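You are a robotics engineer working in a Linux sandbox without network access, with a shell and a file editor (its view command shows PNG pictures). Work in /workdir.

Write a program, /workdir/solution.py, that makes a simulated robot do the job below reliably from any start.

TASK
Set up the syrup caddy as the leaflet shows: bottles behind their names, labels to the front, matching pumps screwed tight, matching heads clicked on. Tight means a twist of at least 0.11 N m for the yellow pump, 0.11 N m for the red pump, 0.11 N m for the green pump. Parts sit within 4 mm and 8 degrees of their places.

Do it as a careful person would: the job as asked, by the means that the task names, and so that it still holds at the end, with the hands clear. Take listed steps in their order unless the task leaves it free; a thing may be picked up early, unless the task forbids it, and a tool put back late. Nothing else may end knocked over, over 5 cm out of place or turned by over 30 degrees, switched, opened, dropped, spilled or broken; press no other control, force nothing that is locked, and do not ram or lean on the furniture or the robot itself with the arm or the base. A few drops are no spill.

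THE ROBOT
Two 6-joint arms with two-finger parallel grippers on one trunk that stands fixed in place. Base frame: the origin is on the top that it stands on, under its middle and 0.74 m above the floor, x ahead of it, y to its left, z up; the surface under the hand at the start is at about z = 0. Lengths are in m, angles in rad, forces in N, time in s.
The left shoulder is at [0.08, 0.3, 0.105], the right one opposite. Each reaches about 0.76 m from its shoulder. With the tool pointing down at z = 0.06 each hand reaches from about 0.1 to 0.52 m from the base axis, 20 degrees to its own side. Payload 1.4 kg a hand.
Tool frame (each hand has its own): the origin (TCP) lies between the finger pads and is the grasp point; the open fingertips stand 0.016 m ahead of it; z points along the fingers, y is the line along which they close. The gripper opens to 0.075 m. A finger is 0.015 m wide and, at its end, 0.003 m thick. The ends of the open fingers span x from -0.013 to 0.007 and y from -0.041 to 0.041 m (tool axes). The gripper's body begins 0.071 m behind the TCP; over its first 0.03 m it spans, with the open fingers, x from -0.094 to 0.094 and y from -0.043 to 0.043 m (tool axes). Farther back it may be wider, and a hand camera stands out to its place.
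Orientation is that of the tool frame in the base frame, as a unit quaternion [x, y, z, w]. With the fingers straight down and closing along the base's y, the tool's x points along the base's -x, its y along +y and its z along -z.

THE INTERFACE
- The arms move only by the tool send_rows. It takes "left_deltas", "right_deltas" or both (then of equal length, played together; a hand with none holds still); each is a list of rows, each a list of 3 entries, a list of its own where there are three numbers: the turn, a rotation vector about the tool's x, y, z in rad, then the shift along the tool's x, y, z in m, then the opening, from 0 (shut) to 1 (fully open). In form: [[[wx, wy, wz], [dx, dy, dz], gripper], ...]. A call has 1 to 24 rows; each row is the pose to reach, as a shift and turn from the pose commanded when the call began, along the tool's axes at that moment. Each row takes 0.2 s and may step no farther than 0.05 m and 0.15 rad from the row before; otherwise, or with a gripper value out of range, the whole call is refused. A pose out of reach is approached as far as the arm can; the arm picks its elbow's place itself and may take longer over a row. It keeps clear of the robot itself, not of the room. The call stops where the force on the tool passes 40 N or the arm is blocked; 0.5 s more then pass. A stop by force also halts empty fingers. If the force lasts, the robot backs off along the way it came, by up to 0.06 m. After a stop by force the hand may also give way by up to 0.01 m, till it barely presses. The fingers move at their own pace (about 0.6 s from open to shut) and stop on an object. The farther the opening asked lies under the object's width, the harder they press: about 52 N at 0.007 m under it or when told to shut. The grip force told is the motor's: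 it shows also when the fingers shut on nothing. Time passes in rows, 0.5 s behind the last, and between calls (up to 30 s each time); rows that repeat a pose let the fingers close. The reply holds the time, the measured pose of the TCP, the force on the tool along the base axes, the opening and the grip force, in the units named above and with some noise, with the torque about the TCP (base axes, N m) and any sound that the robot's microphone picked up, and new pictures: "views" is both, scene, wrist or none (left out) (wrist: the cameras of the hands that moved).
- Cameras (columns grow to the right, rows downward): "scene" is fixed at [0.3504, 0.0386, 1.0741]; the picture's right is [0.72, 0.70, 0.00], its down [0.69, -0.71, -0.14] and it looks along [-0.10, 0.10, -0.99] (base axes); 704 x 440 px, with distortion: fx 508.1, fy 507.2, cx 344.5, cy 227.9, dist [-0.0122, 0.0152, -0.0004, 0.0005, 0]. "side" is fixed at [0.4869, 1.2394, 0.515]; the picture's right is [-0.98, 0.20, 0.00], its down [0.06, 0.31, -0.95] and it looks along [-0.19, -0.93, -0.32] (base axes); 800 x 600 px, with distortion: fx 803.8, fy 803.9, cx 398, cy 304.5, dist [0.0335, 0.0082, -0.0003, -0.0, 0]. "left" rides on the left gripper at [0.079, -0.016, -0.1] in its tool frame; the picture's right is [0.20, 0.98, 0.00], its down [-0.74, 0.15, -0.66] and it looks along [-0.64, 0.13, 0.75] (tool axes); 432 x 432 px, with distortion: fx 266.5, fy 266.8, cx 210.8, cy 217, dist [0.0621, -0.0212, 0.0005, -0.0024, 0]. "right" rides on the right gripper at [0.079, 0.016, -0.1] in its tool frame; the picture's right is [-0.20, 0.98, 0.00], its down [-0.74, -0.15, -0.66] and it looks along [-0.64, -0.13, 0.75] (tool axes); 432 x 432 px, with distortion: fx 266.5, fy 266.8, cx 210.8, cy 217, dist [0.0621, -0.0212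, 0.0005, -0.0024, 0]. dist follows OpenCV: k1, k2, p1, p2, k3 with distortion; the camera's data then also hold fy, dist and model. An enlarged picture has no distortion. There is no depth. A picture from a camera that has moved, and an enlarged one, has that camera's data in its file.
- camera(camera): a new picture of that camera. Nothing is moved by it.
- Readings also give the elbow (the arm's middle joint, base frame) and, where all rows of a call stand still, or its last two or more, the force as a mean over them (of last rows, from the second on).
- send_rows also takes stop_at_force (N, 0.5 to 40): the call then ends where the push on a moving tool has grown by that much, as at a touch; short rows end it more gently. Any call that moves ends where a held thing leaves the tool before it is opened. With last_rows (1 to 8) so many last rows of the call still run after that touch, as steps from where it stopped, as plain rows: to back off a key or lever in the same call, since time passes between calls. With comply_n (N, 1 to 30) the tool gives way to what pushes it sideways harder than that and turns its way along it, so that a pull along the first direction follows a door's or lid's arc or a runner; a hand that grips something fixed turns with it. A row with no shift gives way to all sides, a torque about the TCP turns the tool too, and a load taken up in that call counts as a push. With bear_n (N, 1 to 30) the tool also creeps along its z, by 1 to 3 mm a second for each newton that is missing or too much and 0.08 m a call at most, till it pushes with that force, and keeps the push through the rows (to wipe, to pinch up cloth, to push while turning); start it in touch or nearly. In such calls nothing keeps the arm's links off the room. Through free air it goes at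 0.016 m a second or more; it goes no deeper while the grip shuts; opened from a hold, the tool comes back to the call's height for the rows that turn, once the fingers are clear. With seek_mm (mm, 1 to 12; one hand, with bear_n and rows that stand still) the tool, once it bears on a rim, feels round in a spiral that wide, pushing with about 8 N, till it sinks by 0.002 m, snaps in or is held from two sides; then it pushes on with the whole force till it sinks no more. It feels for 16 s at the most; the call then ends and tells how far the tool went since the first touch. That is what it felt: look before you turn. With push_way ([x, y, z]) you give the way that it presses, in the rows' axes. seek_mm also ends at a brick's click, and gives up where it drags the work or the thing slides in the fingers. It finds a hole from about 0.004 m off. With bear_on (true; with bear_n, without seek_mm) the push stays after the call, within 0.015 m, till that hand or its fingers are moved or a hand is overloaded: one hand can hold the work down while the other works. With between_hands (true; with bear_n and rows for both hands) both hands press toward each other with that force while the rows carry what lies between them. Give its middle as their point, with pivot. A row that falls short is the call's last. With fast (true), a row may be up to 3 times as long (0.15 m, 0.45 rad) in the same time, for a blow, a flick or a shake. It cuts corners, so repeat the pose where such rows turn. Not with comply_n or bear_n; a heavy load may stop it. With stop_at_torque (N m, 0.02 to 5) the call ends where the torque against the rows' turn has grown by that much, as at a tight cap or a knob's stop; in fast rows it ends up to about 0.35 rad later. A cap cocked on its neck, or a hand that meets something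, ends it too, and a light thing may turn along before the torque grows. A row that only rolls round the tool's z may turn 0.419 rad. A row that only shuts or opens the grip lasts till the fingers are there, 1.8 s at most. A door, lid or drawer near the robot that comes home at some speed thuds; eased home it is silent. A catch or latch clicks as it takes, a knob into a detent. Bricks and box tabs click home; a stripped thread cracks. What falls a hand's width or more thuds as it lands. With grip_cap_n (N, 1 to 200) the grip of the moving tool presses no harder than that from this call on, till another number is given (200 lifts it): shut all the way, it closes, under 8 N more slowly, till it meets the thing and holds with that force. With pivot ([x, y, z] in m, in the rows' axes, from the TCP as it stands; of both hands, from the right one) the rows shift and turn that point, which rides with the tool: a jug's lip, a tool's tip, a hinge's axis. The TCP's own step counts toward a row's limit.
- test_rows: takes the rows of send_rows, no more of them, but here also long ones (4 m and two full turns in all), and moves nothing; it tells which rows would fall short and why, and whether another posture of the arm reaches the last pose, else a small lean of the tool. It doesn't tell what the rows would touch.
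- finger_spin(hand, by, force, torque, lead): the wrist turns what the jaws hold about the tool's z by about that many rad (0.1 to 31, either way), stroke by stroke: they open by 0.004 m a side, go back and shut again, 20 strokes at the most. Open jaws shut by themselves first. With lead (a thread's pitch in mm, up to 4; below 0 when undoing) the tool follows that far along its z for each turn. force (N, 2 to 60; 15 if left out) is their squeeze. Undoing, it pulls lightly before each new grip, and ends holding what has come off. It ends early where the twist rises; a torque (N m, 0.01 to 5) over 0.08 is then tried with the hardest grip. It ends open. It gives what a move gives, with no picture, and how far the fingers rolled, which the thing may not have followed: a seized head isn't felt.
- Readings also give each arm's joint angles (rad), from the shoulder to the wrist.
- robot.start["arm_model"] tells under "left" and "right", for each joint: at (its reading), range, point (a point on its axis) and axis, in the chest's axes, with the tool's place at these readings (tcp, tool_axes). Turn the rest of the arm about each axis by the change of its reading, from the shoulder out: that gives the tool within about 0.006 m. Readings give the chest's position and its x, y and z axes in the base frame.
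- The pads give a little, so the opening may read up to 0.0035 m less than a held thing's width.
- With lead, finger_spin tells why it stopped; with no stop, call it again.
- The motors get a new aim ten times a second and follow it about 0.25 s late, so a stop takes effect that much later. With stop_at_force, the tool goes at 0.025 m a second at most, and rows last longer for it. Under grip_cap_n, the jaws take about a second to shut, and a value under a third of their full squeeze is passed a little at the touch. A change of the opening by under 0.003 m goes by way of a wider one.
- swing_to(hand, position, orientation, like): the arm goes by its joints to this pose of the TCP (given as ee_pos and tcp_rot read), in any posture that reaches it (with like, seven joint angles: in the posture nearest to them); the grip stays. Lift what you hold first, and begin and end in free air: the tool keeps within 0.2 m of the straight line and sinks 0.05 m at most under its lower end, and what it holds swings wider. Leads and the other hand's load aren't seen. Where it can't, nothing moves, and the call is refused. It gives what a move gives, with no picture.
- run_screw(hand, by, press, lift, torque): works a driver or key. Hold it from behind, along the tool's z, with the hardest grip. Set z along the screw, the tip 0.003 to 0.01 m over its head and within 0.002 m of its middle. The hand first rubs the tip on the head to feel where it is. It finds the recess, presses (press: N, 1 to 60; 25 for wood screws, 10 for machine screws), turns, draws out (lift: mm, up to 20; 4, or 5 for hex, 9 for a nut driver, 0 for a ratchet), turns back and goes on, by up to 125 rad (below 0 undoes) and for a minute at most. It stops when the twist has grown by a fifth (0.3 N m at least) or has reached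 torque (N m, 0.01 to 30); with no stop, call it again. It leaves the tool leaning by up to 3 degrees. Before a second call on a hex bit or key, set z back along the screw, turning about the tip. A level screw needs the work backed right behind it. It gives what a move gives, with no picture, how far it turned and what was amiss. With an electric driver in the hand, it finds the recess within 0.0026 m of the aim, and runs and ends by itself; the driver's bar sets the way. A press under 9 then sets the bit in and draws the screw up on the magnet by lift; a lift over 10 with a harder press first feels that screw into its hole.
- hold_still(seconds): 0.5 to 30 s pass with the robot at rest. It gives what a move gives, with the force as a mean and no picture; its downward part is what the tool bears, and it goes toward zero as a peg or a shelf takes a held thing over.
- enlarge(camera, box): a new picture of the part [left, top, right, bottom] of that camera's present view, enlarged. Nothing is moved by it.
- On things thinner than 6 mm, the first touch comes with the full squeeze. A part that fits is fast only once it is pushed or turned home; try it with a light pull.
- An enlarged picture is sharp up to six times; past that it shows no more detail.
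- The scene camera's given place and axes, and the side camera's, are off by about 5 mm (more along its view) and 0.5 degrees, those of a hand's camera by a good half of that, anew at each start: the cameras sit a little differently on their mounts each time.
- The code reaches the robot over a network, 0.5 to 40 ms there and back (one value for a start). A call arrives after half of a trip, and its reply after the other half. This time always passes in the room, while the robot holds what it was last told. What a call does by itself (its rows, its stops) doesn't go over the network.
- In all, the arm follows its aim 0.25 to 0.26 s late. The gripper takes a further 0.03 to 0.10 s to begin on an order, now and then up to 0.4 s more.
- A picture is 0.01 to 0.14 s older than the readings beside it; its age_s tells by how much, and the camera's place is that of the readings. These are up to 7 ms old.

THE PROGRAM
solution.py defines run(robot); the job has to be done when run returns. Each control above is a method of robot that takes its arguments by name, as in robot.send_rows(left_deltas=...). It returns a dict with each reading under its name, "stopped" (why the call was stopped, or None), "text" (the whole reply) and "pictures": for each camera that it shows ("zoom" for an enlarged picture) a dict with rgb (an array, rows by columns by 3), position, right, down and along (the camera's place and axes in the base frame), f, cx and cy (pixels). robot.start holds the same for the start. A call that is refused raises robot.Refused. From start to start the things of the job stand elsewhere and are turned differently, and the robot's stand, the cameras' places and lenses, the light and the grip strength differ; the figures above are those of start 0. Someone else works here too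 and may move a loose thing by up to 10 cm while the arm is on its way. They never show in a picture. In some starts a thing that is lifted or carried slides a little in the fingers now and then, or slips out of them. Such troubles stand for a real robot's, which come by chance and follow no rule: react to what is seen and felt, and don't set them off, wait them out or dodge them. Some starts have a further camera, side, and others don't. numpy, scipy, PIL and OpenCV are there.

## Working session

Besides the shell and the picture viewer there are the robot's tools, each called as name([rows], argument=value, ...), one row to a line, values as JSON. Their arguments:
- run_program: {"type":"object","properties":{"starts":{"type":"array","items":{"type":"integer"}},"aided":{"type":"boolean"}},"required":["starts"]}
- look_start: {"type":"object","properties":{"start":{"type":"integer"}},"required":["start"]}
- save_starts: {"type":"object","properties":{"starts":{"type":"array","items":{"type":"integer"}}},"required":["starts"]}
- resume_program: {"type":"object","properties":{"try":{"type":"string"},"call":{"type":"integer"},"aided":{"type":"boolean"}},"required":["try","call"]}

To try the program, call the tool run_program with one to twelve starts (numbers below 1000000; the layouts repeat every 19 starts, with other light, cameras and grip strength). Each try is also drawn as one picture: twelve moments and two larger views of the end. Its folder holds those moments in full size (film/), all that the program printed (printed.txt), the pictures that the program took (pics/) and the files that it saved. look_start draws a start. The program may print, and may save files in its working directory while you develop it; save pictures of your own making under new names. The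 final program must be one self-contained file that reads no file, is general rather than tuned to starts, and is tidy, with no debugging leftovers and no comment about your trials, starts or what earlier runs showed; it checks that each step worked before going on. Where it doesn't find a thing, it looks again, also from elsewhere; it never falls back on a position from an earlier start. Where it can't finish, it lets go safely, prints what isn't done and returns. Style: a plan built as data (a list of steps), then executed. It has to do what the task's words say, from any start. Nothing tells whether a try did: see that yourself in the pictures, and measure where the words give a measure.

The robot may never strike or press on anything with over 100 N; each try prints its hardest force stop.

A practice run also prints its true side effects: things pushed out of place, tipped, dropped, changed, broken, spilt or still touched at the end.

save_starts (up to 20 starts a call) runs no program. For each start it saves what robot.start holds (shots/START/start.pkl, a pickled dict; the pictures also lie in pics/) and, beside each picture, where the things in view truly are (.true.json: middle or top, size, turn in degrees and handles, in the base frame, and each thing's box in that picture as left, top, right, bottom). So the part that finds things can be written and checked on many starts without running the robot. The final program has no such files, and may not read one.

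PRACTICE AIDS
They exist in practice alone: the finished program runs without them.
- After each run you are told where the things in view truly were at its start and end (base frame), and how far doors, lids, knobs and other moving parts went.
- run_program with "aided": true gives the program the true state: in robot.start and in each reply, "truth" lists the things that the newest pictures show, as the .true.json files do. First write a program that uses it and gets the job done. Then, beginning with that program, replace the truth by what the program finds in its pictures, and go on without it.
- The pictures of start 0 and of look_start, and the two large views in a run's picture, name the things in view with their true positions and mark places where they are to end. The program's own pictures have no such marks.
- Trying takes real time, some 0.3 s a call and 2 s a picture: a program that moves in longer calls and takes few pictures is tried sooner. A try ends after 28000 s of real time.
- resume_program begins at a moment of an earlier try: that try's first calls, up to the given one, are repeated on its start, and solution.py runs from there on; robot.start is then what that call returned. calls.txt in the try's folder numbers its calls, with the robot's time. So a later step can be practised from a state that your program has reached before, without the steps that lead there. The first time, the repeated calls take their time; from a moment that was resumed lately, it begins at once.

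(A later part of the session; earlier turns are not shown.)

```bash
cd /workdir/dev; cat src/60_world.py src/65_survey.py
```

```text
# ---------------------------------------------------------------- the table as the robot knows it

MET = 0.45
ENOUGH_POINTS = 10
MARGIN = 0.018
TALLEST = 0.16
MIDDLE = np.array([0.28, 0.0, 0.0])
PARKED = np.array([(heading, *fold, 0, 0) for heading in np.linspace(-2.4, 2.4, 25)
                   for fold in ((-0.85, 1.45, 1.45), (-0.5, 1.35, 1.4), (-0.1, 1.0, 1.4))])

SEATS = {'bottle': spread(1.5, 0.5, 0.4, 2), 'pump': spread(0.6, 1.5, 1.5, 0.01), 'head': spread(0.6, 1.5, 2, 3)}
ON_TABLE = spread(2.5, 0.2, 0.2, 3)


def drift(thing):
    """How a thing may have shifted unnoticed: in the fingers, on its seat or on the table."""
    if isinstance(thing.parent, Arm):
        rolls = {'bottle': (0.6, 4, 0.6), 'pump': (1.5, 5, 1.5), 'head': (2, 5, 5)}[thing.kind]
        pads = lever(thing.local[:3, 3])
        return pads @ np.diag(np.r_[np.array([2.5, 0.3, 3]) * MM, np.array(rolls) * DEG] ** 2) @ pads.T
    return 2 * (ON_TABLE if thing.parent is None and thing.kind != 'pump' else SEATS[thing.kind])


def centrality(spots):
    return np.exp(-(norm(spots - MIDDLE, axis=1) / 0.28) ** 2)


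class World:
    """The arms, the cameras and the things, and the ways to look at them and to get about between them."""

    def __init__(self, robot):
        self.robot, self.belief, self.things = robot, Belief(), {}
        self.arms = [Arm(robot, hand, self.belief) for hand in SHOULDERS]
        self.scene = Body(View(robot.start['pictures']['scene']).told)
        self.belief.reset(self.scene, spread(5, 8, 0.7, 0.6))
        self.fixtures = [Thing('post', local=np.eye(4)), Thing('pole', local=pose(rot(1, -19.2 * DEG), (-0.01, 0, 0.12)))]
        self.random, self.trained, self.done = np.random.default_rng(1), set(), set()
        self.slots, self.plates, self.faces = {}, np.full((2, 3), -1), {}

    def add(self, thing, covariance, parent=None):
        """Take up a thing that was found; what was known of it before no longer counts."""
        known = self.things.setdefault(thing.name, thing)
        self.belief.put(known, parent, thing.at if parent is None else inv(parent.at) @ thing.at, covariance)
        self.forget(known)
        return known

    def forget(self, thing):
        self.done = {(act, name) for act, name in self.done if name != thing.name}
        self.faces[thing.name] = np.full(4, np.nan)

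    def lose(self, thing):
        self.belief.put(thing, None, thing.at, ON_TABLE)
        self.forget(thing)
        del self.things[thing.name]

    def turn_frame(self, thing, angle):
        """Call another side of a symmetric thing its front; nothing moves by it."""
        turn = pose(rot(2, angle))
        thing.local = thing.local @ turn
        for other in self.things.values():
            if other.parent is thing:
                other.local = turn.T @ other.local

    def beside(self, thing):
        """The things that neither are this one nor ride on it."""
        return [other for other in self.things.values() if other is not thing and not other.rides_on(thing)]

    def need(self, name):
        if name not in self.things:
            raise Trouble(f'the {name} has not been found')
        return self.things[name]

    def load_of(self, arm):
        return next((thing for thing in self.things.values() if thing.parent is arm), None)

    def nearest_arm(self, thing):
        return min(self.arms, key=lambda arm: norm(thing.at[:2, 3] - arm.home[:2, 3]))

    def robot_parts(self, but=None):
        return self.fixtures + [part for arm in self.arms if arm is not but for part in arm.links() + [arm.foot]]

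    def room(self, arm, opening, without=(), **more):
        things = [thing for thing in self.things.values() if thing not in without and not thing.rides_on(arm)]
        if 'leaflet' in self.things:
            things.append(Thing('wall', local=level(self.things['leaflet'].at)))
        return Room(arm, things + self.robot_parts(arm), opening, **more)

    def ground(self, step=0.03):
        """Points of the table within the arms' reach and before the leaflet."""
        spots = np.mgrid[-0.06:0.67:step, -0.57:0.58:step, 0:1].reshape(3, -1).T
        if 'leaflet' in self.things:
            spots = spots[place(inv(level(self.things['leaflet'].at)), spots)[:, 1] < 0]
        gaps = norm(spots[:, None, :2] - [arm.home[:2, 3] for arm in self.arms], axis=-1).min(1)
        return spots[(gaps > 0.05) & (gaps < 0.6)]

    def free_spots(self, thing, later):
        """Places on the table, amid the things and the arms' feet, with room around them now and later."""
        standing = [other for world in (self, later) for other in world.things.values() if other.name != thing.name]
        planes = ConvexHull([body.at[:2, 3] for body in standing + [arm.parent for arm in self.arms]]).equations
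        spots = np.mgrid[0:0.6:0.035, -0.6:0.6:0.035, 0:1].reshape(3, -1).T
        spots = spots[(spots[:, :2] @ planes[:, :2].T + planes[:, 2]).max(1) < 0.05]
        for arm in self.arms:
            spots = spots[norm(spots[:, :2] - arm.home[:2, 3], axis=1) > 0.14]
        for other in standing + self.fixtures:
            for solid in other.solids():
                spots = spots[solid.distance(place(inv(other.at), spots + 0.01 * UP)) > 0.055]
        return spots

    def travel(self, arm, goal, opening, floor=0.0):
        """Take the empty hand to a posture."""
        if abs(goal - arm.q).max() > 0.01 or opening != arm.asked:
            room = self.room(arm, max(opening, arm.gap), floor=floor)
            unsure = np.sqrt(np.linalg.eigvalsh(self.belief.doubt([arm])[:3, :3]).max())
            for margin in (min(MARGIN + unsure, 0.04), MARGIN, MARGIN / 3):
                path = joint_path(room, arm.q, goal, margin)
                if path is not None:
                    break
            else:
                raise Trouble('there is no clear way for the hand')
            arm.asked = opening
            arm.follow(path)

    def park(self, arm, spots=None):
        """Fold the arm up where it leaves most of the table, or of these spots, open from above and to the scene camera."""
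        if arm.parked and spots is None:
            return
        spots = self.ground() if spots is None else spots
        postures = PARKED[self.room(arm, FULL_OPENING).clearance(PARKED) > 0.04]
        central = centrality(spots)
        costs = [np.average(hidden(self.scene.at[:3, 3], spots, links) + 0.3 * hidden(10 * UP, spots, links), weights=central)
                 for links in map(arm.links, postures)] + 0.008 * norm(postures - arm.q, axis=1)
        self.travel(arm, postures[np.argmin(costs)], FULL_OPENING, np.clip(arm.at[2, 3] - 0.04, 0, TALLEST))
        arm.parked = True

    def make_ready(self, arm):
        """Park the other arm and, the first time, learn this arm's errors from a few looks in different postures."""
        for other in self.arms:
            if other is not arm:
                self.park(other)
        if arm in self.trained:
            return
        mark = min((self.need('caddy'), self.need('stand')), key=lambda t: norm(t.at[:2, 3] - arm.home[:2, 3]))
        top, sightings = mark.solids()[0], 0
        points = place(mark.at, top.centre + top.half * [[-0.8, 0, 1.1], [0, 0, 1.1], [0.8, 0, 1.1]])
        for turn in (0.0, 1.2, -1.2, 0.6, -0.6):
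            posture = self.viewpoint(arm, points, near=0.22, far=0.3, turn=turn)
            if posture is not None and sightings < 3:
                self.travel(arm, posture, FULL_OPENING)
                sightings += mark in self.look(arm, focus=place(arm.at, np.array([[0, -0.045, 0.02], [0, 0.045, -0.02]])))
        if sightings < 2:
            arm.forget_errors()
            raise Trouble(f'the {arm.hand} hand does not see the {mark.name}')
        self.trained.add(arm)

    def view(self, name):
        return View(self.robot.camera(camera=name)['pictures'][name])

    def enlarge(self, name, view, camera, points, most):
        """An enlarged view around these points, if that gains anything."""
        pixels = np.clip(view.pixels(camera, points), 0, view.size)
        share = np.clip((np.ptp(pixels, axis=0) / view.size).max() * 1.15 + 0.04, 1 / most, 1)
        if share > 0.75:
            return []
        size = share * view.size
        corner = np.clip((pixels.min(0) + pixels.max(0) - size) / 2, 0, view.size - size)
        box = np.r_[corner, corner + size].round().astype(int).tolist()
        return [View(self.robot.enlarge(camera=name, box=box)['pictures']['zoom'])]

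    def observe(self, eye, views, things, blockers, reach):
        """Fit the things to the views and learn from those that are where they were thought to be."""
        things = list(things)
        while things:
            others = [thing for thing in self.things.values() if thing not in things] + blockers
            fit = Fit(views, eye.at, things, self.belief.doubt([eye, *things]), others, reach)
            met = [thing for thing in things if fit.support[thing.name] >= MET]
            if met == things:
                self.belief.learn([eye, *things], fit.nudges, fit.covariance)
                break
            things = met
        return things

    def track(self, eye, views, thing, blockers, reach):
        """Like observe, for a thing that may have shifted; it is taken to have done so only if that fits clearly better."""
        others, doubt = [other for other in self.things.values() if other is not thing] + blockers, self.belief.doubt([eye, thing])
        still = Fit(views, eye.at, [thing], doubt, others, reach)
        wider, apart = doubt.copy(), np.c_[-lever(thing.at[:3, 3] - eye.at[:3, 3]), np.eye(6)]
        wider[6:, 6:] += thing.effect() @ drift(thing) @ thing.effect().T
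        view = sharpest_view(views, eye.at, place(thing.at, thing.solids()[0].middle[None])[0])
        guesses = likely_poses(view, eye.at, thing, others, [thing.at], apart @ wider @ apart.T)
        fine = view.span(eye.at, thing.at, 0.0012)
        shifted = [Fit(views, eye.at, [thing], wider, others, fine, guess) for guess in guesses]
        fit = max([still] + shifted, key=lambda fit: fit.merit + 0.07 * (fit is still))
        if fit.support[thing.name] < MET:
            return []
        if fit is not still:
            self.belief.loosen(thing, drift(thing))
        self.belief.learn([eye, thing], fit.nudges, fit.covariance)
        return [thing]

    def in_view(self, eye, view, things, blockers):
        """Those things of which the view should show enough."""
        seen, camera = [], eye.at
        for thing in things:
            if (thing.at[:3, 3] - camera[:3, 3]) @ camera[:3, 2] > 0.03:
                others = [other for other in self.things.values() if other is not thing] + blockers
                points = thing.outline(camera[:3, 3], 0.003, others)[0]
                if view.inside(view.pixels(camera, points), 4).sum() >= ENOUGH_POINTS:
                    seen.append(thing)
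        return seen

    def look(self, arm, watched=(), focus=None):
        """Look with a hand's camera, closer at the focus points; gives the things that were seen in their places."""
        view = self.view(arm.hand)
        blockers = self.robot_parts(arm)
        parts = [thing for thing in self.things.values() if thing.kind != 'leaflet']
        for thing in parts:
            self.belief.loosen(thing, spread(0.1, 0.05, 0.03, 0.05) * (6 if thing.parent is arm else 1))
        things = self.in_view(arm.camera, view, parts, blockers + [arm.fingers])
        standing = [thing for thing in things if not thing.rides_on(arm)]
        unsure = np.sqrt(np.linalg.eigvalsh(self.belief.doubt([arm.camera])[3:, 3:]).max())
        if standing and unsure > 0.9 * DEG:
            reach = min(4 * unsure, 0.16)
            camera = aim_camera(view, arm.camera.at, standing, blockers + [arm.fingers], reach, 0.7 * reach)
            self.belief.turn(arm.camera, twist(arm.camera.at, camera)[3:], np.mean([t.at[:3, 3] for t in standing], 0))
        views = [view] + (self.enlarge(arm.hand, view, arm.camera.at, focus, 3) if focus is not None else [])
        seen = self.observe(arm.camera, views, [t for t in things if t not in watched] + [arm.fingers], blockers, 0.05)
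        for thing in watched:
            seen += self.track(arm.camera, views, thing, blockers + [arm.fingers], 0.05)
        for thing in seen:
            others = [other for other in self.things.values() if other is not thing] + blockers + [arm.fingers]
            if thing.kind == 'bottle' and thing.parent is not arm:
                scores = [label_score(views, arm.camera.at, thing, face, others) for face in range(4)]
                self.faces[thing.name] = np.fmax(self.faces[thing.name], scores)
            elif thing.kind == 'caddy':
                plates = np.array([plate_colours(views, arm.camera.at, thing, side, others) for side in range(2)])
                self.plates = np.where(plates < 0, self.plates, plates)
        return seen

    def viewpoint(self, arm, points, normals=None, near=0.16, far=0.26, turn=None):
        """A clear posture, not far from the present one, whose camera sees many of these points (facing it)."""
        count, middle = 1500, points.mean(0)
        heading = np.arctan2(*(middle - arm.home[:3, 3])[1::-1])
        yaws = heading + (self.random.uniform(-2.0, 2.0, count) if turn is None else turn + self.random.normal(0, 0.2, count))
        tools = tool_pose(np.zeros(3), yaws, self.random.uniform(-10, 45, count) * DEG)
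        tipped = rot(2, heading) @ rot(1, -self.random.uniform(0, 30, count) * DEG) @ rot(2, -heading)
        tools = pose(tipped) @ tools
        rays = unit(self.random.normal([-0.33, 0, 0.94], [0.08, 0.15, 0], (count, 3)))
        target = arm.camera.local[:3, 3] + rays * self.random.uniform(near, far, (count, 1))
        tools[:, :3, 3] = middle - np.einsum('nij,nj->ni', tools[:, :3, :3], target)
        q = arm.joints(tools)
        eyes = (tools @ arm.camera.local)[:, :3, 3]
        facing = np.ones((count, len(points))) if normals is None else \
            np.clip(((unit(eyes[:, None] - points) * normals).sum(-1) - 0.2) / 0.25, 0, 1)
        effort = 0.1 * norm(np.nan_to_num(q - arm.q) * [2, 1, 1, 1, 1, 0.4], axis=1)
        order = np.argsort(effort - facing.mean(1))
        order = order[slack(q[order]) > 0.04][:300]
        order = order[self.room(arm, FULL_OPENING).clearance(q[order]) > 0.03][:40]
        if not len(order):
            return None
        things = list(self.things.values()) + self.fixtures
        shares = np.array([(facing[k] * ~hidden(eyes[k], points, things, 0.0)).mean() for k in order])
        best = (shares - effort[order]).argmax()
        return q[order[best]] if shares[best] > 0 else None


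# ---------------------------------------------------------------- finding the things

NAMES = ['leaflet', 'caddy', 'stand'] + [f'{colour} {kind}' for kind in ('bottle', 'pump', 'head') for colour in COLOURS[::-1]]
FOUND = 0.52
FARTHEST_MOVED = 0.15
UNPLACED = spread(200, 0.2, 0.2, 30)
# How the table is swept for a kind of thing: the step (m), the turn (degrees) and the turn after which it looks the same.
SWEEPS = {'leaflet': (0.02, 6, 360), 'caddy': (0.012, 6, 180), 'stand': (0.008, 6, 180), 'bottle': (0.008, 18, 90),
          'head': (0.005, 24, 360)}


def scene_view(world):
    """The scene camera's picture, made sharper from enlarged parts."""
    view, parts = world.view('scene'), []
    reach = view.pixels(world.scene.at, world.ground())
    for cell in np.ndindex(3, 3):
        low, high = view.size * cell // 3, view.size * np.add(cell, 1) // 3
        if ((reach >= low) & (reach < high)).all(1).any():
            parts.append(View(world.robot.enlarge(camera='scene', box=np.r_[low, high].tolist())['pictures']['zoom']))
    return view.patched(parts, 3)


def perches(world, thing):
    """The places on other things where this one may be found, as those things and poses on them."""
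    places = {'bottle': [('caddy', shift(x * SLOT_PITCH, 0, SLOT_FLOOR)) for x in (-1, 0, 1)],
              'pump': [('stand', shift(x * STAND_PITCH, 0, STAND_HEIGHT)) for x in (-1, 0, 1)]
              + [(f'{thing.colour} bottle', shift(0, 0, PUMP_LOOSE))],
              'head': [(f'{thing.colour} pump', upright(HEAD_SEAT * UP, yaw * DEG)) for yaw in range(0, 360, 30)]}
    return [(world.things[name], local) for name, local in places.get(thing.kind, []) if name in world.things]


def table_poses(world, view, camera, thing, blockers):
    """Rough poses on the table in which the view may show the thing, and how far they may be off."""
    step, turn, period = SWEEPS[thing.kind]
    spots = world.ground(step)
    spots = spots[view.inside(view.pixels(camera, spots), -0.05 * view.f)]
    if thing.name in world.things:
        spots = spots[norm(spots[:, :2] - thing.at[:2, 3], axis=1) < FARTHEST_MOVED]
    for other in world.beside(thing):
        for solid in other.solids():
            spots = spots[solid.distance(place(inv(other.at), spots + 0.002 * UP)) > 0.005]
    if not len(spots):
        return [], None
    stances = upright(np.zeros(3), np.arange(0, period, turn) * DEG) @ pose(rot(0, -LEAFLET_LEAN * (thing.kind == 'leaflet')))
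    mask = open_pixels(view, camera, blockers + [other for other in world.beside(thing) if other.kind != 'leaflet'])
    method = sweep_print if thing.kind == 'leaflet' else sweep
    return method(view, camera, thing, spots, stances, step, mask, 10), spread(0.8 * step / MM, 0.2, 0.2, 0.6 * turn)


def sightings(world, view, camera, thing, blockers):
    """Where the view may show the thing: how well it fits there, its pose and what it stands on."""
    groups = [(base, [base.at @ local], 2 * SEATS[thing.kind] + spread(0, 0, 0, 10 * (thing.kind == 'head')))
              for base, local in perches(world, thing)]
    if thing.kind in SWEEPS:
        groups.append((None, *table_poses(world, view, camera, thing, blockers)))
    eye, others, ground = camera[:3, 3], world.beside(thing) + blockers, world.ground()
    ground = ground[view.shows(camera, ground, others)]
    for base, starts, doubt in [group for group in groups if group[1] and len(ground)]:
        table = np.median(logs(view.smooth[view.nearest(view.pixels(camera, ground))]), 0)
        for at in likely_poses(view, camera, thing, others, starts, doubt, min(len(starts), 6)):
            fit = Fit([view], camera, [thing.moved(at)], block_diag(1e-10 * np.eye(6), doubt), others, view.span(camera, at, 0.003))
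            found = fit.things[0]
            shown = view.shows(camera, found.outline(eye, 0.003)[0], others).mean()
            if shown > 0.3 and (not thing.colour or has_colour(view, camera, found, others, table)):
                yield fit.merit - 0.25 * max(0.8 - shown, 0), found.at, base


def search(world, eye, view, name, blockers):
    """Look for a thing all over the view, and take it up where it is found."""
    thing = world.things.get(name) or Thing(*name.split()[::-1], local=np.eye(4))
    merit, at, base = max(sightings(world, view, eye.at, thing, blockers), key=lambda found: found[0], default=(0, None, None))
    say('   search', name, round(merit, 2), base and base.name, None if at is None else (at[:3, 3] * 1000).round())
    if merit < FOUND:
        return
    if name in world.things and thing.kind in ('caddy', 'stand'):
        world.belief.put(thing, None, upright(at[:3, 3], yaw_of(thing.at) + wrap(yaw_of(at) - yaw_of(thing.at), np.pi)), UNPLACED)
    else:
        thing = world.add(thing.moved(at), UNPLACED if base is None else 2 * SEATS[thing.kind], base)
    if base is None:
        world.observe(eye, [view], [thing], blockers, view.span(eye.at, at, 0.003))
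        world.belief.loosen(thing, ON_TABLE if thing.colour else 0.5 * ON_TABLE)


def out_of_place(world, eye, view, blockers):
    """The things that the view should show and doesn't."""
    things = world.in_view(eye, view, [thing for thing in world.things.values() if thing.kind != 'leaflet'], blockers)
    missed = []
    for thing in things:
        others = [other for other in world.things.values() if other is not thing] + blockers
        doubt = world.belief.doubt([eye, thing]) + block_diag(np.zeros((6, 6)), spread(1.5, 0.3, 0.3, 2))
        if view.shows(eye.at, thing.outline(eye.at[:3, 3], 0.003)[0], others).mean() > 0.4:
            fit = Fit([view], eye.at, [thing], doubt, others, view.span(eye.at, thing.at, 0.006))
            if fit.support[thing.name] < 0.9 * MET:
                say('   out of place', thing.name, round(fit.support[thing.name], 2))
                missed.append(thing)
    return missed


def take_stock(world, eye, view, blockers, unseen):
    """Search the view for what is missing; gives the spots that remain unseen, or none if nothing is missing now."""
    for name in NAMES:
        if name not in world.things:
            search(world, eye, view, name, blockers)
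    around = unseen[:, None] + 0.025 * np.array([[1, 0, 0.4], [-1, 0, 0.4], [0, 1, 0.4], [0, -1, 0.4]])
    shown = view.shows(eye.at, around.reshape(-1, 3), list(world.things.values()) + blockers).reshape(-1, 4).all(1)
    return unseen[~shown & (len(world.things) < len(NAMES))]


def survey(world):
    """Check where things are and find those that are missing: from above, with the arms aside, then with the hands."""
    for arm in world.arms:
        world.park(arm)
    view = scene_view(world)
    for thing in out_of_place(world, world.scene, view, world.robot_parts()):
        if thing.kind in ('caddy', 'stand'):
            search(world, world.scene, view, thing.name, world.robot_parts())
    for thing in out_of_place(world, world.scene, view, world.robot_parts()):
        if thing.colour and not any(other.parent is thing for other in world.things.values()):
            world.lose(thing)
    unseen = take_stock(world, world.scene, view, world.robot_parts(), world.ground())
    if len(unseen):
        covered = unseen[~hidden(world.scene.at[:3, 3], unseen, list(world.things.values()) + world.fixtures)]
        for arm in world.arms if len(covered) else []:
            world.park(arm, covered)
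        unseen = take_stock(world, world.scene, scene_view(world), world.robot_parts(), unseen)
    for _ in range(10):
        if not len(unseen):
            break
        apart = norm(unseen[:, None] - unseen, axis=-1) < 0.1
        patch = apart[(apart @ centrality(unseen)).argmax()]
        arm = min(world.arms, key=lambda arm: norm((unseen[patch].mean(0) - arm.home[:3, 3])[:2] + 0.1 * world.random.normal(size=2)))
        posture, unseen = world.viewpoint(arm, unseen[patch] + 0.01 * UP, near=0.28, far=0.4), unseen[~patch]
        if posture is not None:
            world.make_ready(arm)
            world.travel(arm, posture, FULL_OPENING)
            world.look(arm)
            unseen = take_stock(world, arm.camera, world.view(arm.hand), world.robot_parts(arm) + [arm.fingers], unseen)
```

```bash
cd /workdir/dev; cat src/70_grasps.py; sed -n 1,215p src/80_job.py
```

```text
# ---------------------------------------------------------------- choosing how to take and to set down

class Handling:
    """How a kind of thing is held: its grasps (tool poses in the thing's frame) and the heights that go with them."""

    def __init__(self, yaws, tilts, height, depth, width, opening, hover, lift, drop):
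        yaws, tilts = (np.ravel(grid) * DEG for grid in np.meshgrid(yaws, tilts))
        self.grasps = tool_pose(height * UP, yaws, tilts) @ shift(0, 0, -depth)
        self.costs = 0.6 * abs(tilts) + 0.8 * abs(wrap(yaws, np.pi / 2))
        self.width, self.opening, self.hover, self.lift, self.drop = width, opening, hover, lift, drop


HANDLING = {
    'bottle': Handling([0, 90, 180, 270], [-20, -10, 0, 10, 20, 30, 40], height=0.078, depth=0.0, width=0.05,
                       opening=0.068, hover=0.075, lift=0.015, drop=0.04),
    'pump': Handling([0], [10, 15, 20, 25, 30, 35, 40, 45, 50], height=0.0135, depth=0.008, width=0.0346,
                     opening=0.052, hover=0.04, lift=0.104, drop=0.112),
    'head': Handling([55, 66, 78, 90, 102, 114, 125, -108, -90, -72], [-35, -25, -15, -7, 0, 8, 14, 20, 30, 40],
                     height=0.0125, depth=0.008, width=0.024, opening=0.044, hover=0.04, lift=0.015, drop=0.018),
}
COLLAR_GRASPS = tool_pose(0.0118 * UP, 0.0, np.array([0, 8, 16, 24]) * DEG) @ shift(0, 0, -0.008)


def spun(at, step=15):
    """A round thing's pose in all its turns."""
    return at @ pose(rot(2, np.arange(0, 360, step) * DEG))


def rate(world, arm, thing, grasps, poses, height):
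    """The cost of each grasp with the thing at each pose and up to that height over it; infinite if it can't be."""
    room = world.room(arm, HANDLING[thing.kind].opening, without=[thing])
    tools = (poses[None] @ grasps[:, None]).reshape(-1, 4, 4)
    lifts = np.r_[0, np.linspace(0.006, height, int(height / 0.04) + 2)]
    q = arm.joints(raised(tools[:, None], lifts))
    spare = slack(q).min(1)
    gaps, able = np.full(len(tools), FAR), spare > 0.035
    for k, lift in enumerate(lifts):
        gaps[able] = np.minimum(gaps[able], room.clearance(q[able, k]) + 0.006 * (lift == 0))
        able &= gaps > 0.0055
    costs = 2 * (1 - np.minimum(gaps / 0.016, 1)) ** 2 + (1 - np.clip(spare / 0.2, 0, 1)) ** 2 \
        + 0.1 * abs(q[:, 0, 5]) + 0.5 * abs(q[:, 0, 4])
    return np.where(able, costs, np.inf).reshape(len(grasps), len(poses))


class Move:
    """One arm takes the thing from source to target with one grasp."""

    def __init__(self, arm, grasp, source, target, lift, drop, cost):
        self.arm, self.grasp, self.source, self.target = arm, grasp, source, target
        self.lift, self.drop, self.cost = lift, drop, cost


def approach(arm, tool, height):
    """Postures from the tool's pose straight up to that height."""
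    return arm.eased(raised(tool, np.linspace(0, height, int(height / 0.004) + 2)))


def workable(world, thing, move):
    """Whether the hand gets down to the thing, and the thing from there to its target."""
    arm, handling, hold = move.arm, HANDLING[thing.kind], inv(move.grasp)
    room = world.room(arm, handling.opening, without=[thing])
    for at in (move.source, move.target):
        way = approach(arm, at @ move.grasp, handling.hover)
        if room.clearance(way[2:]).min() < 0.004 or base_gap(arm.nominal(way[0])) < 0.03 and not arm.allows(way[0]):
            return False
    room = world.room(arm, handling.width, without=[thing], load=thing, hold=hold)
    ends = raised(move.source, move.lift), raised(move.target, move.drop)
    return load_path(room, thing, hold, *ends, MARGIN / 2, 120) is not None


def direct_move(world, thing, sources, targets, lift, drop):
    """The best move from one of the sources to one of the targets, or None."""
    handling, moves = HANDLING[thing.kind], []
    for arm in world.arms:
        setting = rate(world, arm, thing, handling.grasps, targets, drop)
        able = np.isfinite(setting.min(1))
        taking = rate(world, arm, thing, handling.grasps[able], sources, lift)
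        far = 4 * norm(targets[0, :2, 3] - arm.home[:2, 3])
        for grasp, cost, take, put in zip(handling.grasps[able], handling.costs[able], taking, setting[able]):
            moves.append(Move(arm, grasp, sources[take.argmin()], targets[put.argmin()], lift, drop,
                              take.min() + put.min() + cost + far))
    return first_workable(world, thing, moves)


def first_workable(world, thing, moves):
    moves = sorted((move for move in moves if np.isfinite(move.cost)), key=lambda move: move.cost + 0.1 * world.random.random())
    return next((move for move in moves[:6] if workable(world, thing, move)), None)


def detour(world, thing, sources, targets, lift, drop, later=None):
    """The best move to a free spot from which the target can be reached, now or in a later world; or None."""
    handling, later = HANDLING[thing.kind], later or world
    spots = world.free_spots(thing, later)
    poses = (pose(p=spots)[:, None] @ spun(np.eye(4), 30)).reshape(-1, 4, 4)
    onward, moves = np.full(len(poses), np.inf), []
    for arm in world.arms:
        ending = rate(later, arm, thing, handling.grasps, targets, drop).min(1) + handling.costs
        ending += 4 * norm(targets[0, :2, 3] - arm.home[:2, 3])
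        for k in [k for k in np.argsort(ending)[:4] if np.isfinite(ending[k])]:
            onward = np.minimum(onward, ending[k] + rate(later, arm, thing, handling.grasps[[k]], poses, handling.lift)[0])
    onward += 1.5 * norm(poses[:, :2, 3] - sources[0, :2, 3], axis=1)
    best = np.argsort(onward)[:min(160, np.isfinite(onward).sum())]
    for arm in world.arms if len(best) else []:
        taking = rate(world, arm, thing, handling.grasps, sources, lift)
        starting = taking.min(1) + 0.5 * handling.costs
        for k in [k for k in np.argsort(starting)[:12] if np.isfinite(starting[k])]:
            costs = starting[k] + rate(world, arm, thing, handling.grasps[[k]], poses[best], handling.lift)[0] + onward[best]
            moves.append(Move(arm, handling.grasps[k], sources[taking[k].argmin()], poses[best[costs.argmin()]], lift,
                              handling.lift, costs.min()))
    return first_workable(world, thing, moves)


# ---------------------------------------------------------------- taking, carrying and setting down

def corners(thing):
    return place(thing.at, np.vstack([solid.points for solid in thing.solids()]))


def seat(world, thing):
    """What the thing belongs on, and its pose there."""
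    caddy = world.need('caddy')
    if thing.kind == 'bottle':
        return caddy, shift(world.slots[thing.colour], 0, SLOT_FLOOR)
    if thing.kind == 'pump':
        return world.need(f'{thing.colour} bottle'), shift(0, 0, PUMP_LOOSE)
    pump = world.need(f'{thing.colour} pump')
    return pump, upright(HEAD_SEAT * UP, yaw_of(caddy.at) - yaw_of(pump.at))


def seat_pose(world, thing):
    base, local = seat(world, thing)
    return level(base.at @ local)


def errand(world, thing):
    """The poses in which the thing may be taken and set on its seat, and the heights that free it from both."""
    handling = HANDLING[thing.kind]
    sources, targets = (spun(at) if thing.kind == 'pump' else at[None] for at in (level(thing.at), seat_pose(world, thing)))
    return sources, targets, handling.lift if thing.at[2, 3] < 0.004 or thing.kind == 'pump' else handling.drop, handling.drop


def holds(arm, thing):
    return -0.0045 < arm.gap - HANDLING[thing.kind].width < 0.002


def see(world, arm, things, focus=None):
    """Look at these things with the hand's camera; they have to be near where they were thought to be."""
    for _ in range(2):
        seen = world.look(arm, things, np.vstack([corners(thing) for thing in things]) if focus is None else focus)
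        missed = [thing for thing in things if thing not in seen]
        if not missed:
            return
        for thing in missed:
            world.belief.loosen(thing, 4 * drift(thing))
    for thing in missed:
        if thing.colour and thing.parent is None:
            world.lose(thing)
    raise Trouble(f'the {missed[0].name} is not where it was thought to be')


def take(world, thing, move):
    """Grasp the thing and lift it clear of what it stood on."""
    arm, handling = move.arm, HANDLING[thing.kind]
    world.make_ready(arm)
    grasp = inv(thing.at) @ move.source @ move.grasp
    world.travel(arm, approach(arm, thing.at @ grasp, handling.hover)[-1], handling.opening)
    see(world, arm, [thing])
    way_down = approach(arm, thing.at @ grasp, handling.hover)[::-1]
    if world.room(arm, handling.opening, without=[thing]).clearance(way_down[:-2]).min() < 0.002:
        raise Trouble(f'the hand does not get down to the {thing.name}')
    arm.follow(way_down[:-2], 0.02)
    see(world, arm, [thing])
    arm.settle(thing.at @ grasp, 0.0012)
    between_pads = twist(np.eye(4), inv(arm.at) @ thing.at @ grasp) * [1, 0, 1, 0, 1, 0]
    arm.grip(0.0, grip_cap_n=200)
    if not holds(arm, thing):
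        raise Trouble(f'the fingers missed the {thing.name}')
    thing.origin = level(thing.at @ grasp @ inv(move.grasp)), move.lift
    world.belief.put(thing, arm, nudge(np.eye(4), between_pads) @ inv(move.grasp), spread(0.6, 0.6, 0.6, 0.6))
    arm.follow(arm.joints(raised(arm.at, np.linspace(0, move.lift, 12))), 0.015)
    see(world, arm, [thing])


def carry(world, arm, thing, goal):
    """Take the held thing to a pose in free air."""
    room = world.room(arm, arm.gap, load=thing, hold=thing.local)
    for margin in (MARGIN, MARGIN / 2, MARGIN / 4):
        path = load_path(room, thing, thing.local, thing.at, goal, margin)
        if path is not None:
            return arm.follow(path, 0.025)
    raise Trouble(f'there is no clear way for the {thing.name}')


def lower(arm, thing, goal, force=0.0):
    """Move the held thing straight to a pose; tells how far it stayed above it."""
    path = arm.joints(between(thing.at, goal, 0.004) @ inv(thing.local))
    if slack(path).min() < 0:
        raise Trouble(f'the arm does not reach with the {thing.name}')
    arm.follow(np.vstack([path, arm.straining(path[-1], force)]), 0.008, free=False)
    return thing.at[2, 3] - goal[2, 3]


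def feel_way(arm, thing, goal, radius, wag):
    """Let the held thing, resting on a rim, circle and wag about its goal so that it finds the way down."""
    turns = np.linspace(0, 6 * np.pi, 60)
    width = np.minimum(turns / turns[-1] * 1.5, (turns[-1] - turns) / 1.5).clip(0, 1)
    circles = np.c_[radius * np.cos(turns), radius * np.sin(turns), np.zeros((60, 3)), wag * np.sin(1.7 * turns)]
    arm.follow(arm.joints(nudge(goal, circles * width[:, None]) @ inv(thing.local)), 0.6 * radius, free=False)
    say('   feel', thing.name, round(1000 * (thing.at[2, 3] - goal[2, 3]), 1))
    return thing.at[2, 3] - goal[2, 3]


def let_go(world, arm, thing, base, local, covariance):
    handling = HANDLING[thing.kind]
    arm.grip(handling.opening)
    world.belief.put(thing, base, local, covariance)
    world.belief.loosen(world.things['caddy'], spread(0.7, 0, 0, 0.3))
    arm.follow(approach(arm, arm.at, handling.hover), 0.02)


def set_down(world, arm, thing, spot, drop):
    """Leave the held thing on a free place."""
    carry(world, arm, thing, raised(spot, drop))
    world.look(arm, [thing], corners(thing))
    lower(arm, thing, raised(spot, -0.0015))
    let_go(world, arm, thing, None, spot, drift(thing.moved(spot)))


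def shift_aside(world, thing, move):
    take(world, thing, move)
    set_down(world, move.arm, thing, move.target, move.drop)
    see(world, move.arm, [thing])


def bring(world, thing):
    """Get the thing into a hand and over its seat, setting it down on the way if the grasp has to change."""
    for _ in range(3):
        move = direct_move(world, thing, *errand(world, thing))
        if move:
            take(world, thing, move)
            carry(world, move.arm, thing, raised(move.target, move.drop))
            return move.arm
        move = detour(world, thing, *errand(world, thing))
        if not move:
            break
        shift_aside(world, thing, move)
    raise Trouble(f'no hand can take the {thing.name} to its place')


def line_up(world, arm, thing, height, within, focus=None):
    """Bring the held thing exactly over its seat, watching both; gives a function for the poses over that seat."""
    def over(gap):
        at = raised(seat_pose(world, thing), gap)
        return upright(at[:3, 3], yaw_of(thing.at)) if thing.kind == 'pump' else at

    for _ in range(4):
        see(world, arm, [thing, seat(world, thing)[0]], focus)
        miss = twist(thing.at, over(height))
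        if slack(arm.joints(over(height) @ inv(thing.local))) < 0:
            raise Trouble(f'the arm does not reach with the {thing.name}')
        arm.settle(over(height), within, thing)
        if norm(miss[:3]) < 0.0025 and norm(miss[3:]) < 1.5 * DEG:
            break
    return over


def inspect(world, thing, points, normals):
    """Look at these points on a thing's sides with the hand that gets the best view of them."""
    for arm in sorted(world.arms, key=lambda arm: arm is not world.nearest_arm(thing)):
        for far in (0.26, 0.36):
            posture = world.viewpoint(arm, points, normals, far=far)
            if posture is not None:
                world.make_ready(arm)
                world.travel(arm, posture, FULL_OPENING)
                return see(world, arm, [thing])
    raise Trouble(f'no hand gets a view of the {thing.name}')


def free_hand(world, arm):
    """Put back what the hand holds, or leave it on what lies below, and raise the hand."""
    thing = world.load_of(arm)
    if thing and arm.gap > 0.004:
        spot, lift = thing.origin
        try:
            room = world.room(arm, arm.gap, load=thing, hold=thing.local)
            way_up = arm.joints(raised(arm.at, np.linspace(0, HANDLING[thing.kind].drop, 30)))
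            way_up = way_up[:(slack(np.vstack([way_up, HIGHEST])) > 0).argmin()]
            if len(way_up):
                arm.follow(way_up[:np.minimum(room.clearance(way_up), 0.006).argmax() + 1], 0.01)
            return set_down(world, arm, thing, spot, lift)
        except Trouble:
            if thing.parent is arm:
                try:
                    arm.follow(approach(arm, arm.at, min(-corners(thing)[:, 2].min(), 0) - 0.002), 0.005, False, stop_at_force=5)
                except Trouble:
                    pass
    if thing and thing.parent is arm:
        world.lose(thing)
    if arm.asked < arm.gap - 0.002:
        arm.grip(min(arm.gap + 0.018, FULL_OPENING))
    if arm.at[2, 3] < 0.2:
        arm.follow(approach(arm, arm.at, 0.05), 0.02)


# ---------------------------------------------------------------- the steps of the job

THREAD_PITCH = 0.003
RUNNING_TWIST = 0.13
FINAL_TWIST = 0.22
WRIST_FRICTION = 0.06
NOTCH = 7.5 * DEG


def raise_hands(world, _):
    """Draw both hands up from among the things, slanting inward where the leaflet stands over them."""
    search(world, world.scene, world.view('scene'), 'leaflet', world.robot_parts())
    for arm in world.arms:
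        inward, room = unit((arm.home - arm.at)[:3, 3] * [1, 1, 0]), world.room(arm, arm.gap)
        ways = [arm.eased(pose(p=np.linspace(0, 1, 25)[:, None] * (slant * inward + 0.08 * UP)) @ arm.at) for slant in (0, 0.04, 0.08, 0.12)]
        gaps = [np.minimum(room.clearance(way), 0.025).mean() for way in ways]
        arm.follow(ways[np.argmax(gaps - 0.001 * np.arange(len(ways)))], 0.02)


def find_everything(world, _):
    survey(world)
```

```bash
cd /workdir/dev; sed -n 216,400p src/80_job.py; cat src/90_plan.py; cat log.py harness.py r2.py p1.py
```

```text
    for name in NAMES:
        world.need(name)


def read_names(world, name):
    """Learn from the caddy's plates which side is its front, and which bottle belongs where."""
    caddy = world.need(name)
    world.plates[:] = -1
    world.make_ready(world.nearest_arm(caddy))
    for _ in range(5):
        for side, hues in enumerate(world.plates):
            orders = [order for order in permutations(range(3)) if ((hues == order) | (hues < 0)).all()]
            if len(orders) == 1:
                world.turn_frame(caddy, side * np.pi)
                world.slots = {COLOURS[hue]: (k - 1) * SLOT_PITCH for k, hue in enumerate(orders[0])}
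                return
        sides = [side for side in range(2) if (world.plates[side] == len(COLOURS)).sum() < 2] or [0, 1]
        frames = caddy.at @ pose(rot(2, np.array(sides) * np.pi))
        points = place(frames, np.array([[x, -0.042, 0.021] for x in (-SLOT_PITCH, 0, SLOT_PITCH)]))
        inspect(world, caddy, points.reshape(-1, 3), np.repeat(-frames[:, :3, 1], 3, 0))
    raise Trouble('the names on the caddy could not be read')


def find_label(world, bottle, by_sight):
    """Turn the bottle's frame so that its front is the label: the face that shows it, or the last one left."""
    for _ in range(6):
        scores = world.faces[bottle.name]
        left = np.flatnonzero(~(scores < BLANK))
        if (scores > LABELLED).any() or len(left) == 1 and not by_sight:
            face = left[np.nan_to_num(scores[left]).argmax()]
            world.faces[bottle.name] = np.roll(scores, -face)
            return world.turn_frame(bottle, face * np.pi / 2)
        if not len(left):
            scores[:], left = np.nan, np.arange(4)
        frames = bottle.at @ pose(rot(2, left * np.pi / 2))
        points = place(frames, np.array([[x, -0.027, z] for x in (-0.012, 0.012) for z in (0.034, 0.072)]))
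        inspect(world, bottle, points.reshape(-1, 3), np.repeat(-frames[:, :3, 1], 4, 0))
    raise Trouble(f'the label of the {bottle.name} could not be found')


def free_head(world, name):
    """Move a head to open ground if the filled caddy would keep the hands from it."""
    later = copy.copy(world)
    later.things = {thing.name: thing.moved(thing.at) for thing in world.things.values()}
    for thing in [later.need(f'{colour} {kind}') for kind in ('bottle', 'pump') for colour in COLOURS]:
        thing.local = seat_pose(later, thing)
    head, task = world.need(name), errand(later, later.need(name))
    if not direct_move(later, later.things[name], *task):
        move = detour(world, head, *task, later)
        if move:
            shift_aside(world, head, move)


def stand_bottle(world, name):
    bottle = world.need(name)
    find_label(world, bottle, False)
    arm = bring(world, bottle)
    for _ in range(3):
        over = line_up(world, arm, bottle, 0.034, 0.0006, corners(bottle))
        entered = lower(arm, bottle, over(0.018)) < 0.005 or feel_way(arm, bottle, over(0.021), 0.004, 5 * DEG) < 0.0035
        if entered and lower(arm, bottle, over(-0.002)) < 0.007:
            break
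        lower(arm, bottle, over(0.038))
    else:
        raise Trouble(f'the {name} does not go into its pocket')
    let_go(world, arm, bottle, *seat(world, bottle), SEATS['bottle'])
    see(world, arm, [bottle])
    find_label(world, bottle, True)
    check_seated(world, bottle)


def check_seated(world, thing):
    miss = twist(seat(world, thing)[1], thing.local)
    if norm(miss[:3]) > 0.004 or norm(miss[3:]) > 7 * DEG:
        raise Trouble(f'the {thing.name} does not sit right')


def insert_pump(world, name):
    pump = world.need(name)
    arm = bring(world, pump)
    over = line_up(world, arm, pump, 0.106, 0.0012)
    if lower(arm, pump, over(0.04)) > 0.006:
        raise Trouble(f'the {name} does not go into the neck')
    for _ in range(3):
        see(world, arm, [pump])
        arm.settle(over(0.03), 0.0008, pump)
        if lower(arm, pump, over(-0.002)) < 0.006 or feel_way(arm, pump, over(0.001), 0.003, 0) < 0.003:
            break
        lower(arm, pump, over(0.034))
    else:
        raise Trouble(f'the {name} does not come down on the neck')
    let_go(world, arm, pump, *seat(world, pump), SEATS['pump'])
    see(world, arm, [pump])


def stroke_for(world, pump):
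    """The arm and the grasp that turn the collar farthest, and the grasp's headings from first to last."""
    strokes = []
    for arm in world.arms:
        x, y, _ = pump.at[:3, 3] - arm.home[:3, 3]
        headings = np.arctan2(y, x) + np.arange(105, -106, -7.5) * DEG
        costs = rate(world, arm, pump, COLLAR_GRASPS, upright(pump.at[:3, 3] - 0.005 * UP, headings), 0.012)
        for k, able in enumerate(np.isfinite(costs)):
            runs = np.split(np.arange(len(able)), np.flatnonzero(np.diff(able)) + 1)
            strokes += [(len(run) - 4 * k - 20 * np.hypot(x, y), arm, COLLAR_GRASPS[k], headings[run])
                        for run in runs if able[run[0]] and len(run) > 4]
    if not strokes:
        raise Trouble(f'no hand can turn the {pump.name}')
    return max(strokes, key=lambda stroke: stroke[0])[1:]


def screw_pump(world, name):
    """Turn the collar stroke by stroke, until it is down and resists the final twist."""
    pump, handling = world.need(name), HANDLING['pump']
    arm, grasp, headings = stroke_for(world, pump)
    first, span = headings[0], np.ptp(headings)

    def tools(turned):
        return raised(upright(pump.at[:3, 3], first - turned) @ grasp, -turned * THREAD_PITCH / (2 * np.pi))

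    def resists(start, end, step, torque):
        """Turn clockwise through this part of the stroke; tells whether the collar resisted with that twist."""
        path = [arm.straining(q, 2.0) for q in arm.joints(tools(np.linspace(start, end, 30)[1:]))]
        try:
            arm.follow(np.array(path), step, False, stop_at_torque=torque)
        except Trouble:
            if 'torque' not in (arm.reply['stopped'] or ''):
                raise
            return True
        return arm.reply[f'{arm.hand}_wrist_torque'][2] > torque + WRIST_FRICTION

    world.make_ready(arm)
    world.travel(arm, approach(arm, tools(0.0), handling.hover)[-1], handling.opening)
    see(world, arm, [pump])
    arm.follow(approach(arm, tools(0.0), handling.hover)[::-1], 0.02)
    resisted, tight = False, False
    for _ in range(int(7 * np.pi / span) + 3):
        world.belief.loosen(pump, spread(0.3, 1.0, 0.7, 0))
        see(world, arm, [pump])
        arm.settle(tools(0.0), 0.0008)
        last = resisted or pump.local[2, 3] < PUMP_TIGHT + 0.0008
        arm.grip(0.0, grip_cap_n=200 if last else 20)
        if not holds(arm, pump):
            raise Trouble(f'the fingers missed the {name}')
        if last:
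            resisted = any(resists(start, start + NOTCH, 0.007, FINAL_TWIST) for start in np.arange(0, span - NOTCH / 2, NOTCH))
        else:
            resisted = resists(0, span, 0.018, RUNNING_TWIST)
        turned = (first - yaw_of(arm.at @ inv(grasp)) + 0.5) % (2 * np.pi) - 0.5
        say('   stroke', last, resisted, round(turned / DEG), round(pump.local[2, 3] * 1000, 1), round(lean_of(-arm.at) / DEG), arm.reply['stopped'] and 'stop', arm.reply[f'{arm.hand}_wrist_torque'][2])
        tight = last and resisted
        arm.grip(handling.opening, grip_cap_n=200)
        if not tight:
            arm.follow(arm.joints(tools(np.linspace(turned, 0, 30))), 0.02)
        pump.local[2, 3] = max(pump.local[2, 3] - turned * THREAD_PITCH / (2 * np.pi), PUMP_TIGHT)
        if tight:
            break
    world.belief.loosen(pump, spread(0.3, 1.0, 0.7, 0))
    see(world, arm, [pump])
    arm.follow(approach(arm, arm.at, handling.hover), 0.02)
    if not tight or pump.local[2, 3] > PUMP_TIGHT + 0.002:
        raise Trouble(f'the {name} does not screw down tight')


def click_head(world, name):
    head = world.need(name)
    pump = seat(world, head)[0]
    arm = bring(world, head)
    for force in (14, 18, 22):
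        top = corners(pump)[corners(pump)[:, 2] > pump.at[2, 3] - 0.001]
        over = line_up(world, arm, head, 0.014, 0.0004, np.vstack([corners(head), top]))
        lower(arm, head, over(0.007))
        gap = lower(arm, head, over(0.0), force)
        say('   press', round(gap * 1000, 1), arm.heard)
        snapped = 'snap' in arm.heard
        lower(arm, head, over(0.0))
        if snapped:
            break
        lower(arm, head, over(0.016))
    else:
        raise Trouble(f'the {name} does not click on')
    let_go(world, arm, head, *seat(world, head), SEATS['head'])
    see(world, arm, [head])
    check_seated(world, head)


# ---------------------------------------------------------------- the plan

# Steps run in the order of their stages; after names the act and the thing that have to be done first.
Step = namedtuple('Step', 'stage words act name after')
PLAN = [
    Step(0, 'raise the hands', raise_hands, None, None),
    Step(1, 'find everything', find_everything, None, None),
    Step(2, 'read the names on the caddy', read_names, 'caddy', None),
    *[Step(3, f'get the {c} head within reach', free_head, f'{c} head', (read_names, 'caddy')) for c in COLOURS],
    *[Step(4, f'stand the {c} bottle behind its name', stand_bottle, f'{c} bottle', (read_names, 'caddy')) for c in COLOURS],
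    *[step for c in COLOURS for step in (
        Step(5, f'put the {c} pump into its bottle', insert_pump, f'{c} pump', (stand_bottle, f'{c} bottle')),
        Step(5, f'screw the {c} pump tight', screw_pump, f'{c} pump', (insert_pump, f'{c} pump')))],
    *[Step(6, f'click the {c} head on', click_head, f'{c} head', (screw_pump, f'{c} pump')) for c in COLOURS],
]
TRIES = 4


def recover(world):
    """Empty and park the hands, then see anew where everything is."""
    for act in [lambda arm=arm: free_hand(world, arm) for arm in world.arms] + [lambda: survey(world)]:
        try:
            act()
        except (Trouble, world.robot.Refused) as trouble:
            print(f'While clearing up: {trouble}.')


def execute(world):
    tries = Counter()
    while True:
        ready = [step for step in PLAN if (step.act, step.name) not in world.done and tries[step] < TRIES
                 and (step.after is None or step.after in world.done)]
        if not ready:
            break
        step = min(ready, key=lambda step: (step.stage, tries[step]))
        tries[step] += 1
        say('STEP', step.words, len(world.robot.L))
        try:
            step.act(world, step.name)
            world.done.add((step.act, step.name))
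        except (Trouble, world.robot.Refused) as trouble:
            print(f'Could not {step.words}: {trouble}.', len(world.robot.L))
            say('TROUBLE', trouble)
            recover(world)
    for arm in world.arms:
        world.park(arm)
    left = [step.words for step in PLAN if (step.act, step.name) not in world.done and step.act is not free_head]
    print('Not done: ' + '; '.join(left) + '.' if left else 'The caddy is set up.')
import pickle,numpy as np
np.set_printoptions(precision=2,suppress=True,linewidth=170)
class Log:
    def __init__(s,robot): s.r=robot;s.L=[('start',{},s.strip(robot.start))];s.Refused=robot.Refused;s.start=robot.start;s.n=0;s.tag=None
    def strip(s,r):
        import cv2
        r=dict(r)
        r['pictures']={c:{k:(cv2.imencode('.png',v)[1].tobytes() if k=='rgb' else v) for k,v in p.items()} for c,p in r.get('pictures',{}).items()}
        return r
    def __getattr__(s,n):
        def f(**k):
            r=getattr(s.r,n)(**k);s.L.append((n,dict(k,tag=s.tag),s.strip(r)));return r
        return f
    def save(s): pickle.dump(s.L,open('log.pkl','wb'))
def load(run):
    import cv2,glob
    L=pickle.load(open(glob.glob(f'/workdir/runs/{run}*/log.pkl')[0],'rb'))
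    for n,k,r in L:
        for p in r['pictures'].values(): p['rgb']=cv2.imdecode(np.frombuffer(p['rgb'],np.uint8),1)
    return L
def truth_things(tr):
    out={}
    for t in tr:
        n=t['name'];c=np.array(t['centre'],float);y=t['yaw']*DEG
        col=[v for k,v in dict(vanilla='yellow',cherry='red',mint='green',yellow='yellow',red='red',green='green').items() if k in n]
        col=col[0] if col else None
        kind=n.split()[-1]
        if kind=='leaflet': T=upright(c,y)@pose(rot(0,-30*DEG),(0,-.093,-c[2]))
        else: T=upright(c,y)@shift({'caddy':(0,0,-.018),'bottle':(0,0,-.062),'pump':(0,0,.023),'head':(0,.012,-.011),'stand':(0,0,-.056)}[kind])
        th=Thing(kind,col,T);th.tilt=t.get('tilt');out[th.name]=th
    return out
def sh(t): return np.r_[t[:3]*1000,t[3:]/DEG].round(1)
def seed(W,tr):
    for t in truth_things(tr).values(): W.add(t,spread(2,0.3,0.2,1.5) if t.kind!='pump' else spread(2,.6,1,.01))
class Fake:
    def __init__(s,st): s.start=st
import traceback,re
LINES=[]
def say(*a): LINES.append(' '.join(str(x) for x in a))
def ab(n): return ''.join(w[0] for w in n.split())
_look=World.look;_fit=Fit.__init__;FITS=[]
def fit_(s,*a,**k): _fit(s,*a,**k);FITS.append(s)
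Fit.__init__=fit_
def look_(W,arm,watched=(),focus=None):
    c=arm.at;n=len(W.robot.L);FITS.clear();was=[t.local for t in watched];s=_look(W,arm,watched,focus);tr=truth_things(W.robot.L[n][2].get('truth') or [])
    w=[]
    for t,b in zip(watched,was):
        f=[f for f in FITS if list(f.support)==[t.name]]
        w.append('%s[%s] d%s'%(ab(t.name),' '.join('%.2f'%x.merit for x in f),sh(twist(b,t.local)))+(' e%s'%sh(twist(tr[t.name].at,t.at))[[0,1,2,5]] if t.name in tr else ''))
    say('  #%d'%(len(W.robot.L)-1),sh(twist(c,arm.at))[:3],' '.join('%s%.0f'%(ab(n),100*v) for n,v in FITS[0].support.items()),'|',' '.join(w));return s
World.look=look_
def survey(W):
    for arm in W.arms: W.park(arm)
    n=len(W.robot.L);scene_views(W);tr=truth_things(W.robot.L[n][2]['truth'])
    if not W.things: tr={**truth_things(W.robot.start['truth']),**tr}
    for n,t in tr.items():
        o=W.things.get(n)
        if o is None or norm((o.at-t.at)[:3,3])>.006 or (t.tilt or 0)>8 and n!='leaflet':
            if len(W.robot.L)>25: print('  FOUND',n,(t.at[:3,3]*1000).round(),'tilt',t.tilt,'was',o and (o.at[:3,3]*1000).round(),len(W.robot.L))
            if (t.tilt or 0)>8 and n!='leaflet':
                if o: W.lose(o)
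                continue
            if t.kind in('bottle','caddy'): t.local=t.local@pose(rot(2,W.random.integers(4)*np.pi/(2 if t.kind=='bottle' else 1)))
            W.add(t,spread(2,0.3,0.2,1.5) if t.kind!='pump' else spread(2,.6,1,.01))
def run(robot):
    R=Log(robot);W=World(R)
    try: execute(W)
    except Exception: print(traceback.format_exc()[-600:])
    finally:
        R.save();open('say.txt','w').write(re.sub(r'(?<=\[) +| +(?= )|(?<=\d)\.(?=[ \]])','','\n'.join(LINES)))
import sys,pickle,time,copy,os;os.chdir('/workdir');sys.path.insert(0,'dev')
import lib
from lib import *
from lay import layout
exec(open('dev/harness.py').read())
np.set_printoptions(precision=2,suppress=True,linewidth=170)
def f(m): return '---------' if m is None else '%s%.0f/%.1f'%(m.arm.hand[0],np.arcsin((m.grasp[:3,2]@np.cross(m.grasp[:3,1],UP)))/DEG,m.cost)+(lambda g:'(b%.0f)'%(g*1000) if g<.03 else '')(base_gap(m.source@m.grasp))
def follow(a,path,*x,**y): a.q=path[-1];a.correct(0)
Arm.follow=follow;Arm.allows=lambda a,q:True;lib.search=lambda *a:None;World.view=lambda *a:None
def setup(k):
    W=World(Fake(pickle.load(open(f'shots/{k}/start.pkl','rb'))));seed(W,layout(k%19).values());W.things['leaflet'].local=W.things['leaflet'].local@shift(0,-.009,0)
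    raise_hands(W,None)
    for a in W.arms: W.park(a)
    W.slots=dict(zip(COLOURS,(-.09,0,.09)));return W
if __name__=='__main__':
  for k in map(int,sys.argv[1:]):
    W=setup(k);t0=time.time();S=['']
    def aside(W,t,m): S[0]+=' [%s %s]'%(t.name[0],f(m));t.local=m.target
    lib.shift_aside=aside
    for c in COLOURS: free_head(W,f'{c} head')
    for kind in('bottle','pump','head'):
        S[0]+=' |'
        for c in COLOURS:
            t=W.things[f'{c} {kind}'];m=direct_move(W,t,*errand(W,t))
            if m is None:
                m=detour(W,t,*errand(W,t))
                if m: aside(W,t,m);m=direct_move(W,t,*errand(W,t))
            if kind=='head' or S[0][-1]==']' or m is None or m.cost>3: S[0]+=' '+f(m)
            t.local=raised(seat_pose(W,t),-.006*(kind=='pump'))
            if kind=='pump': a,g,h=stroke_for(W,t);S[0]+=' %s%.0f/%.0f'%(a.hand[0],lean_of(-g)/DEG,np.ptp(h)/DEG)
    print('%2d'%k,S[0],'%.0fs'%(time.time()-t0),flush=True)
```

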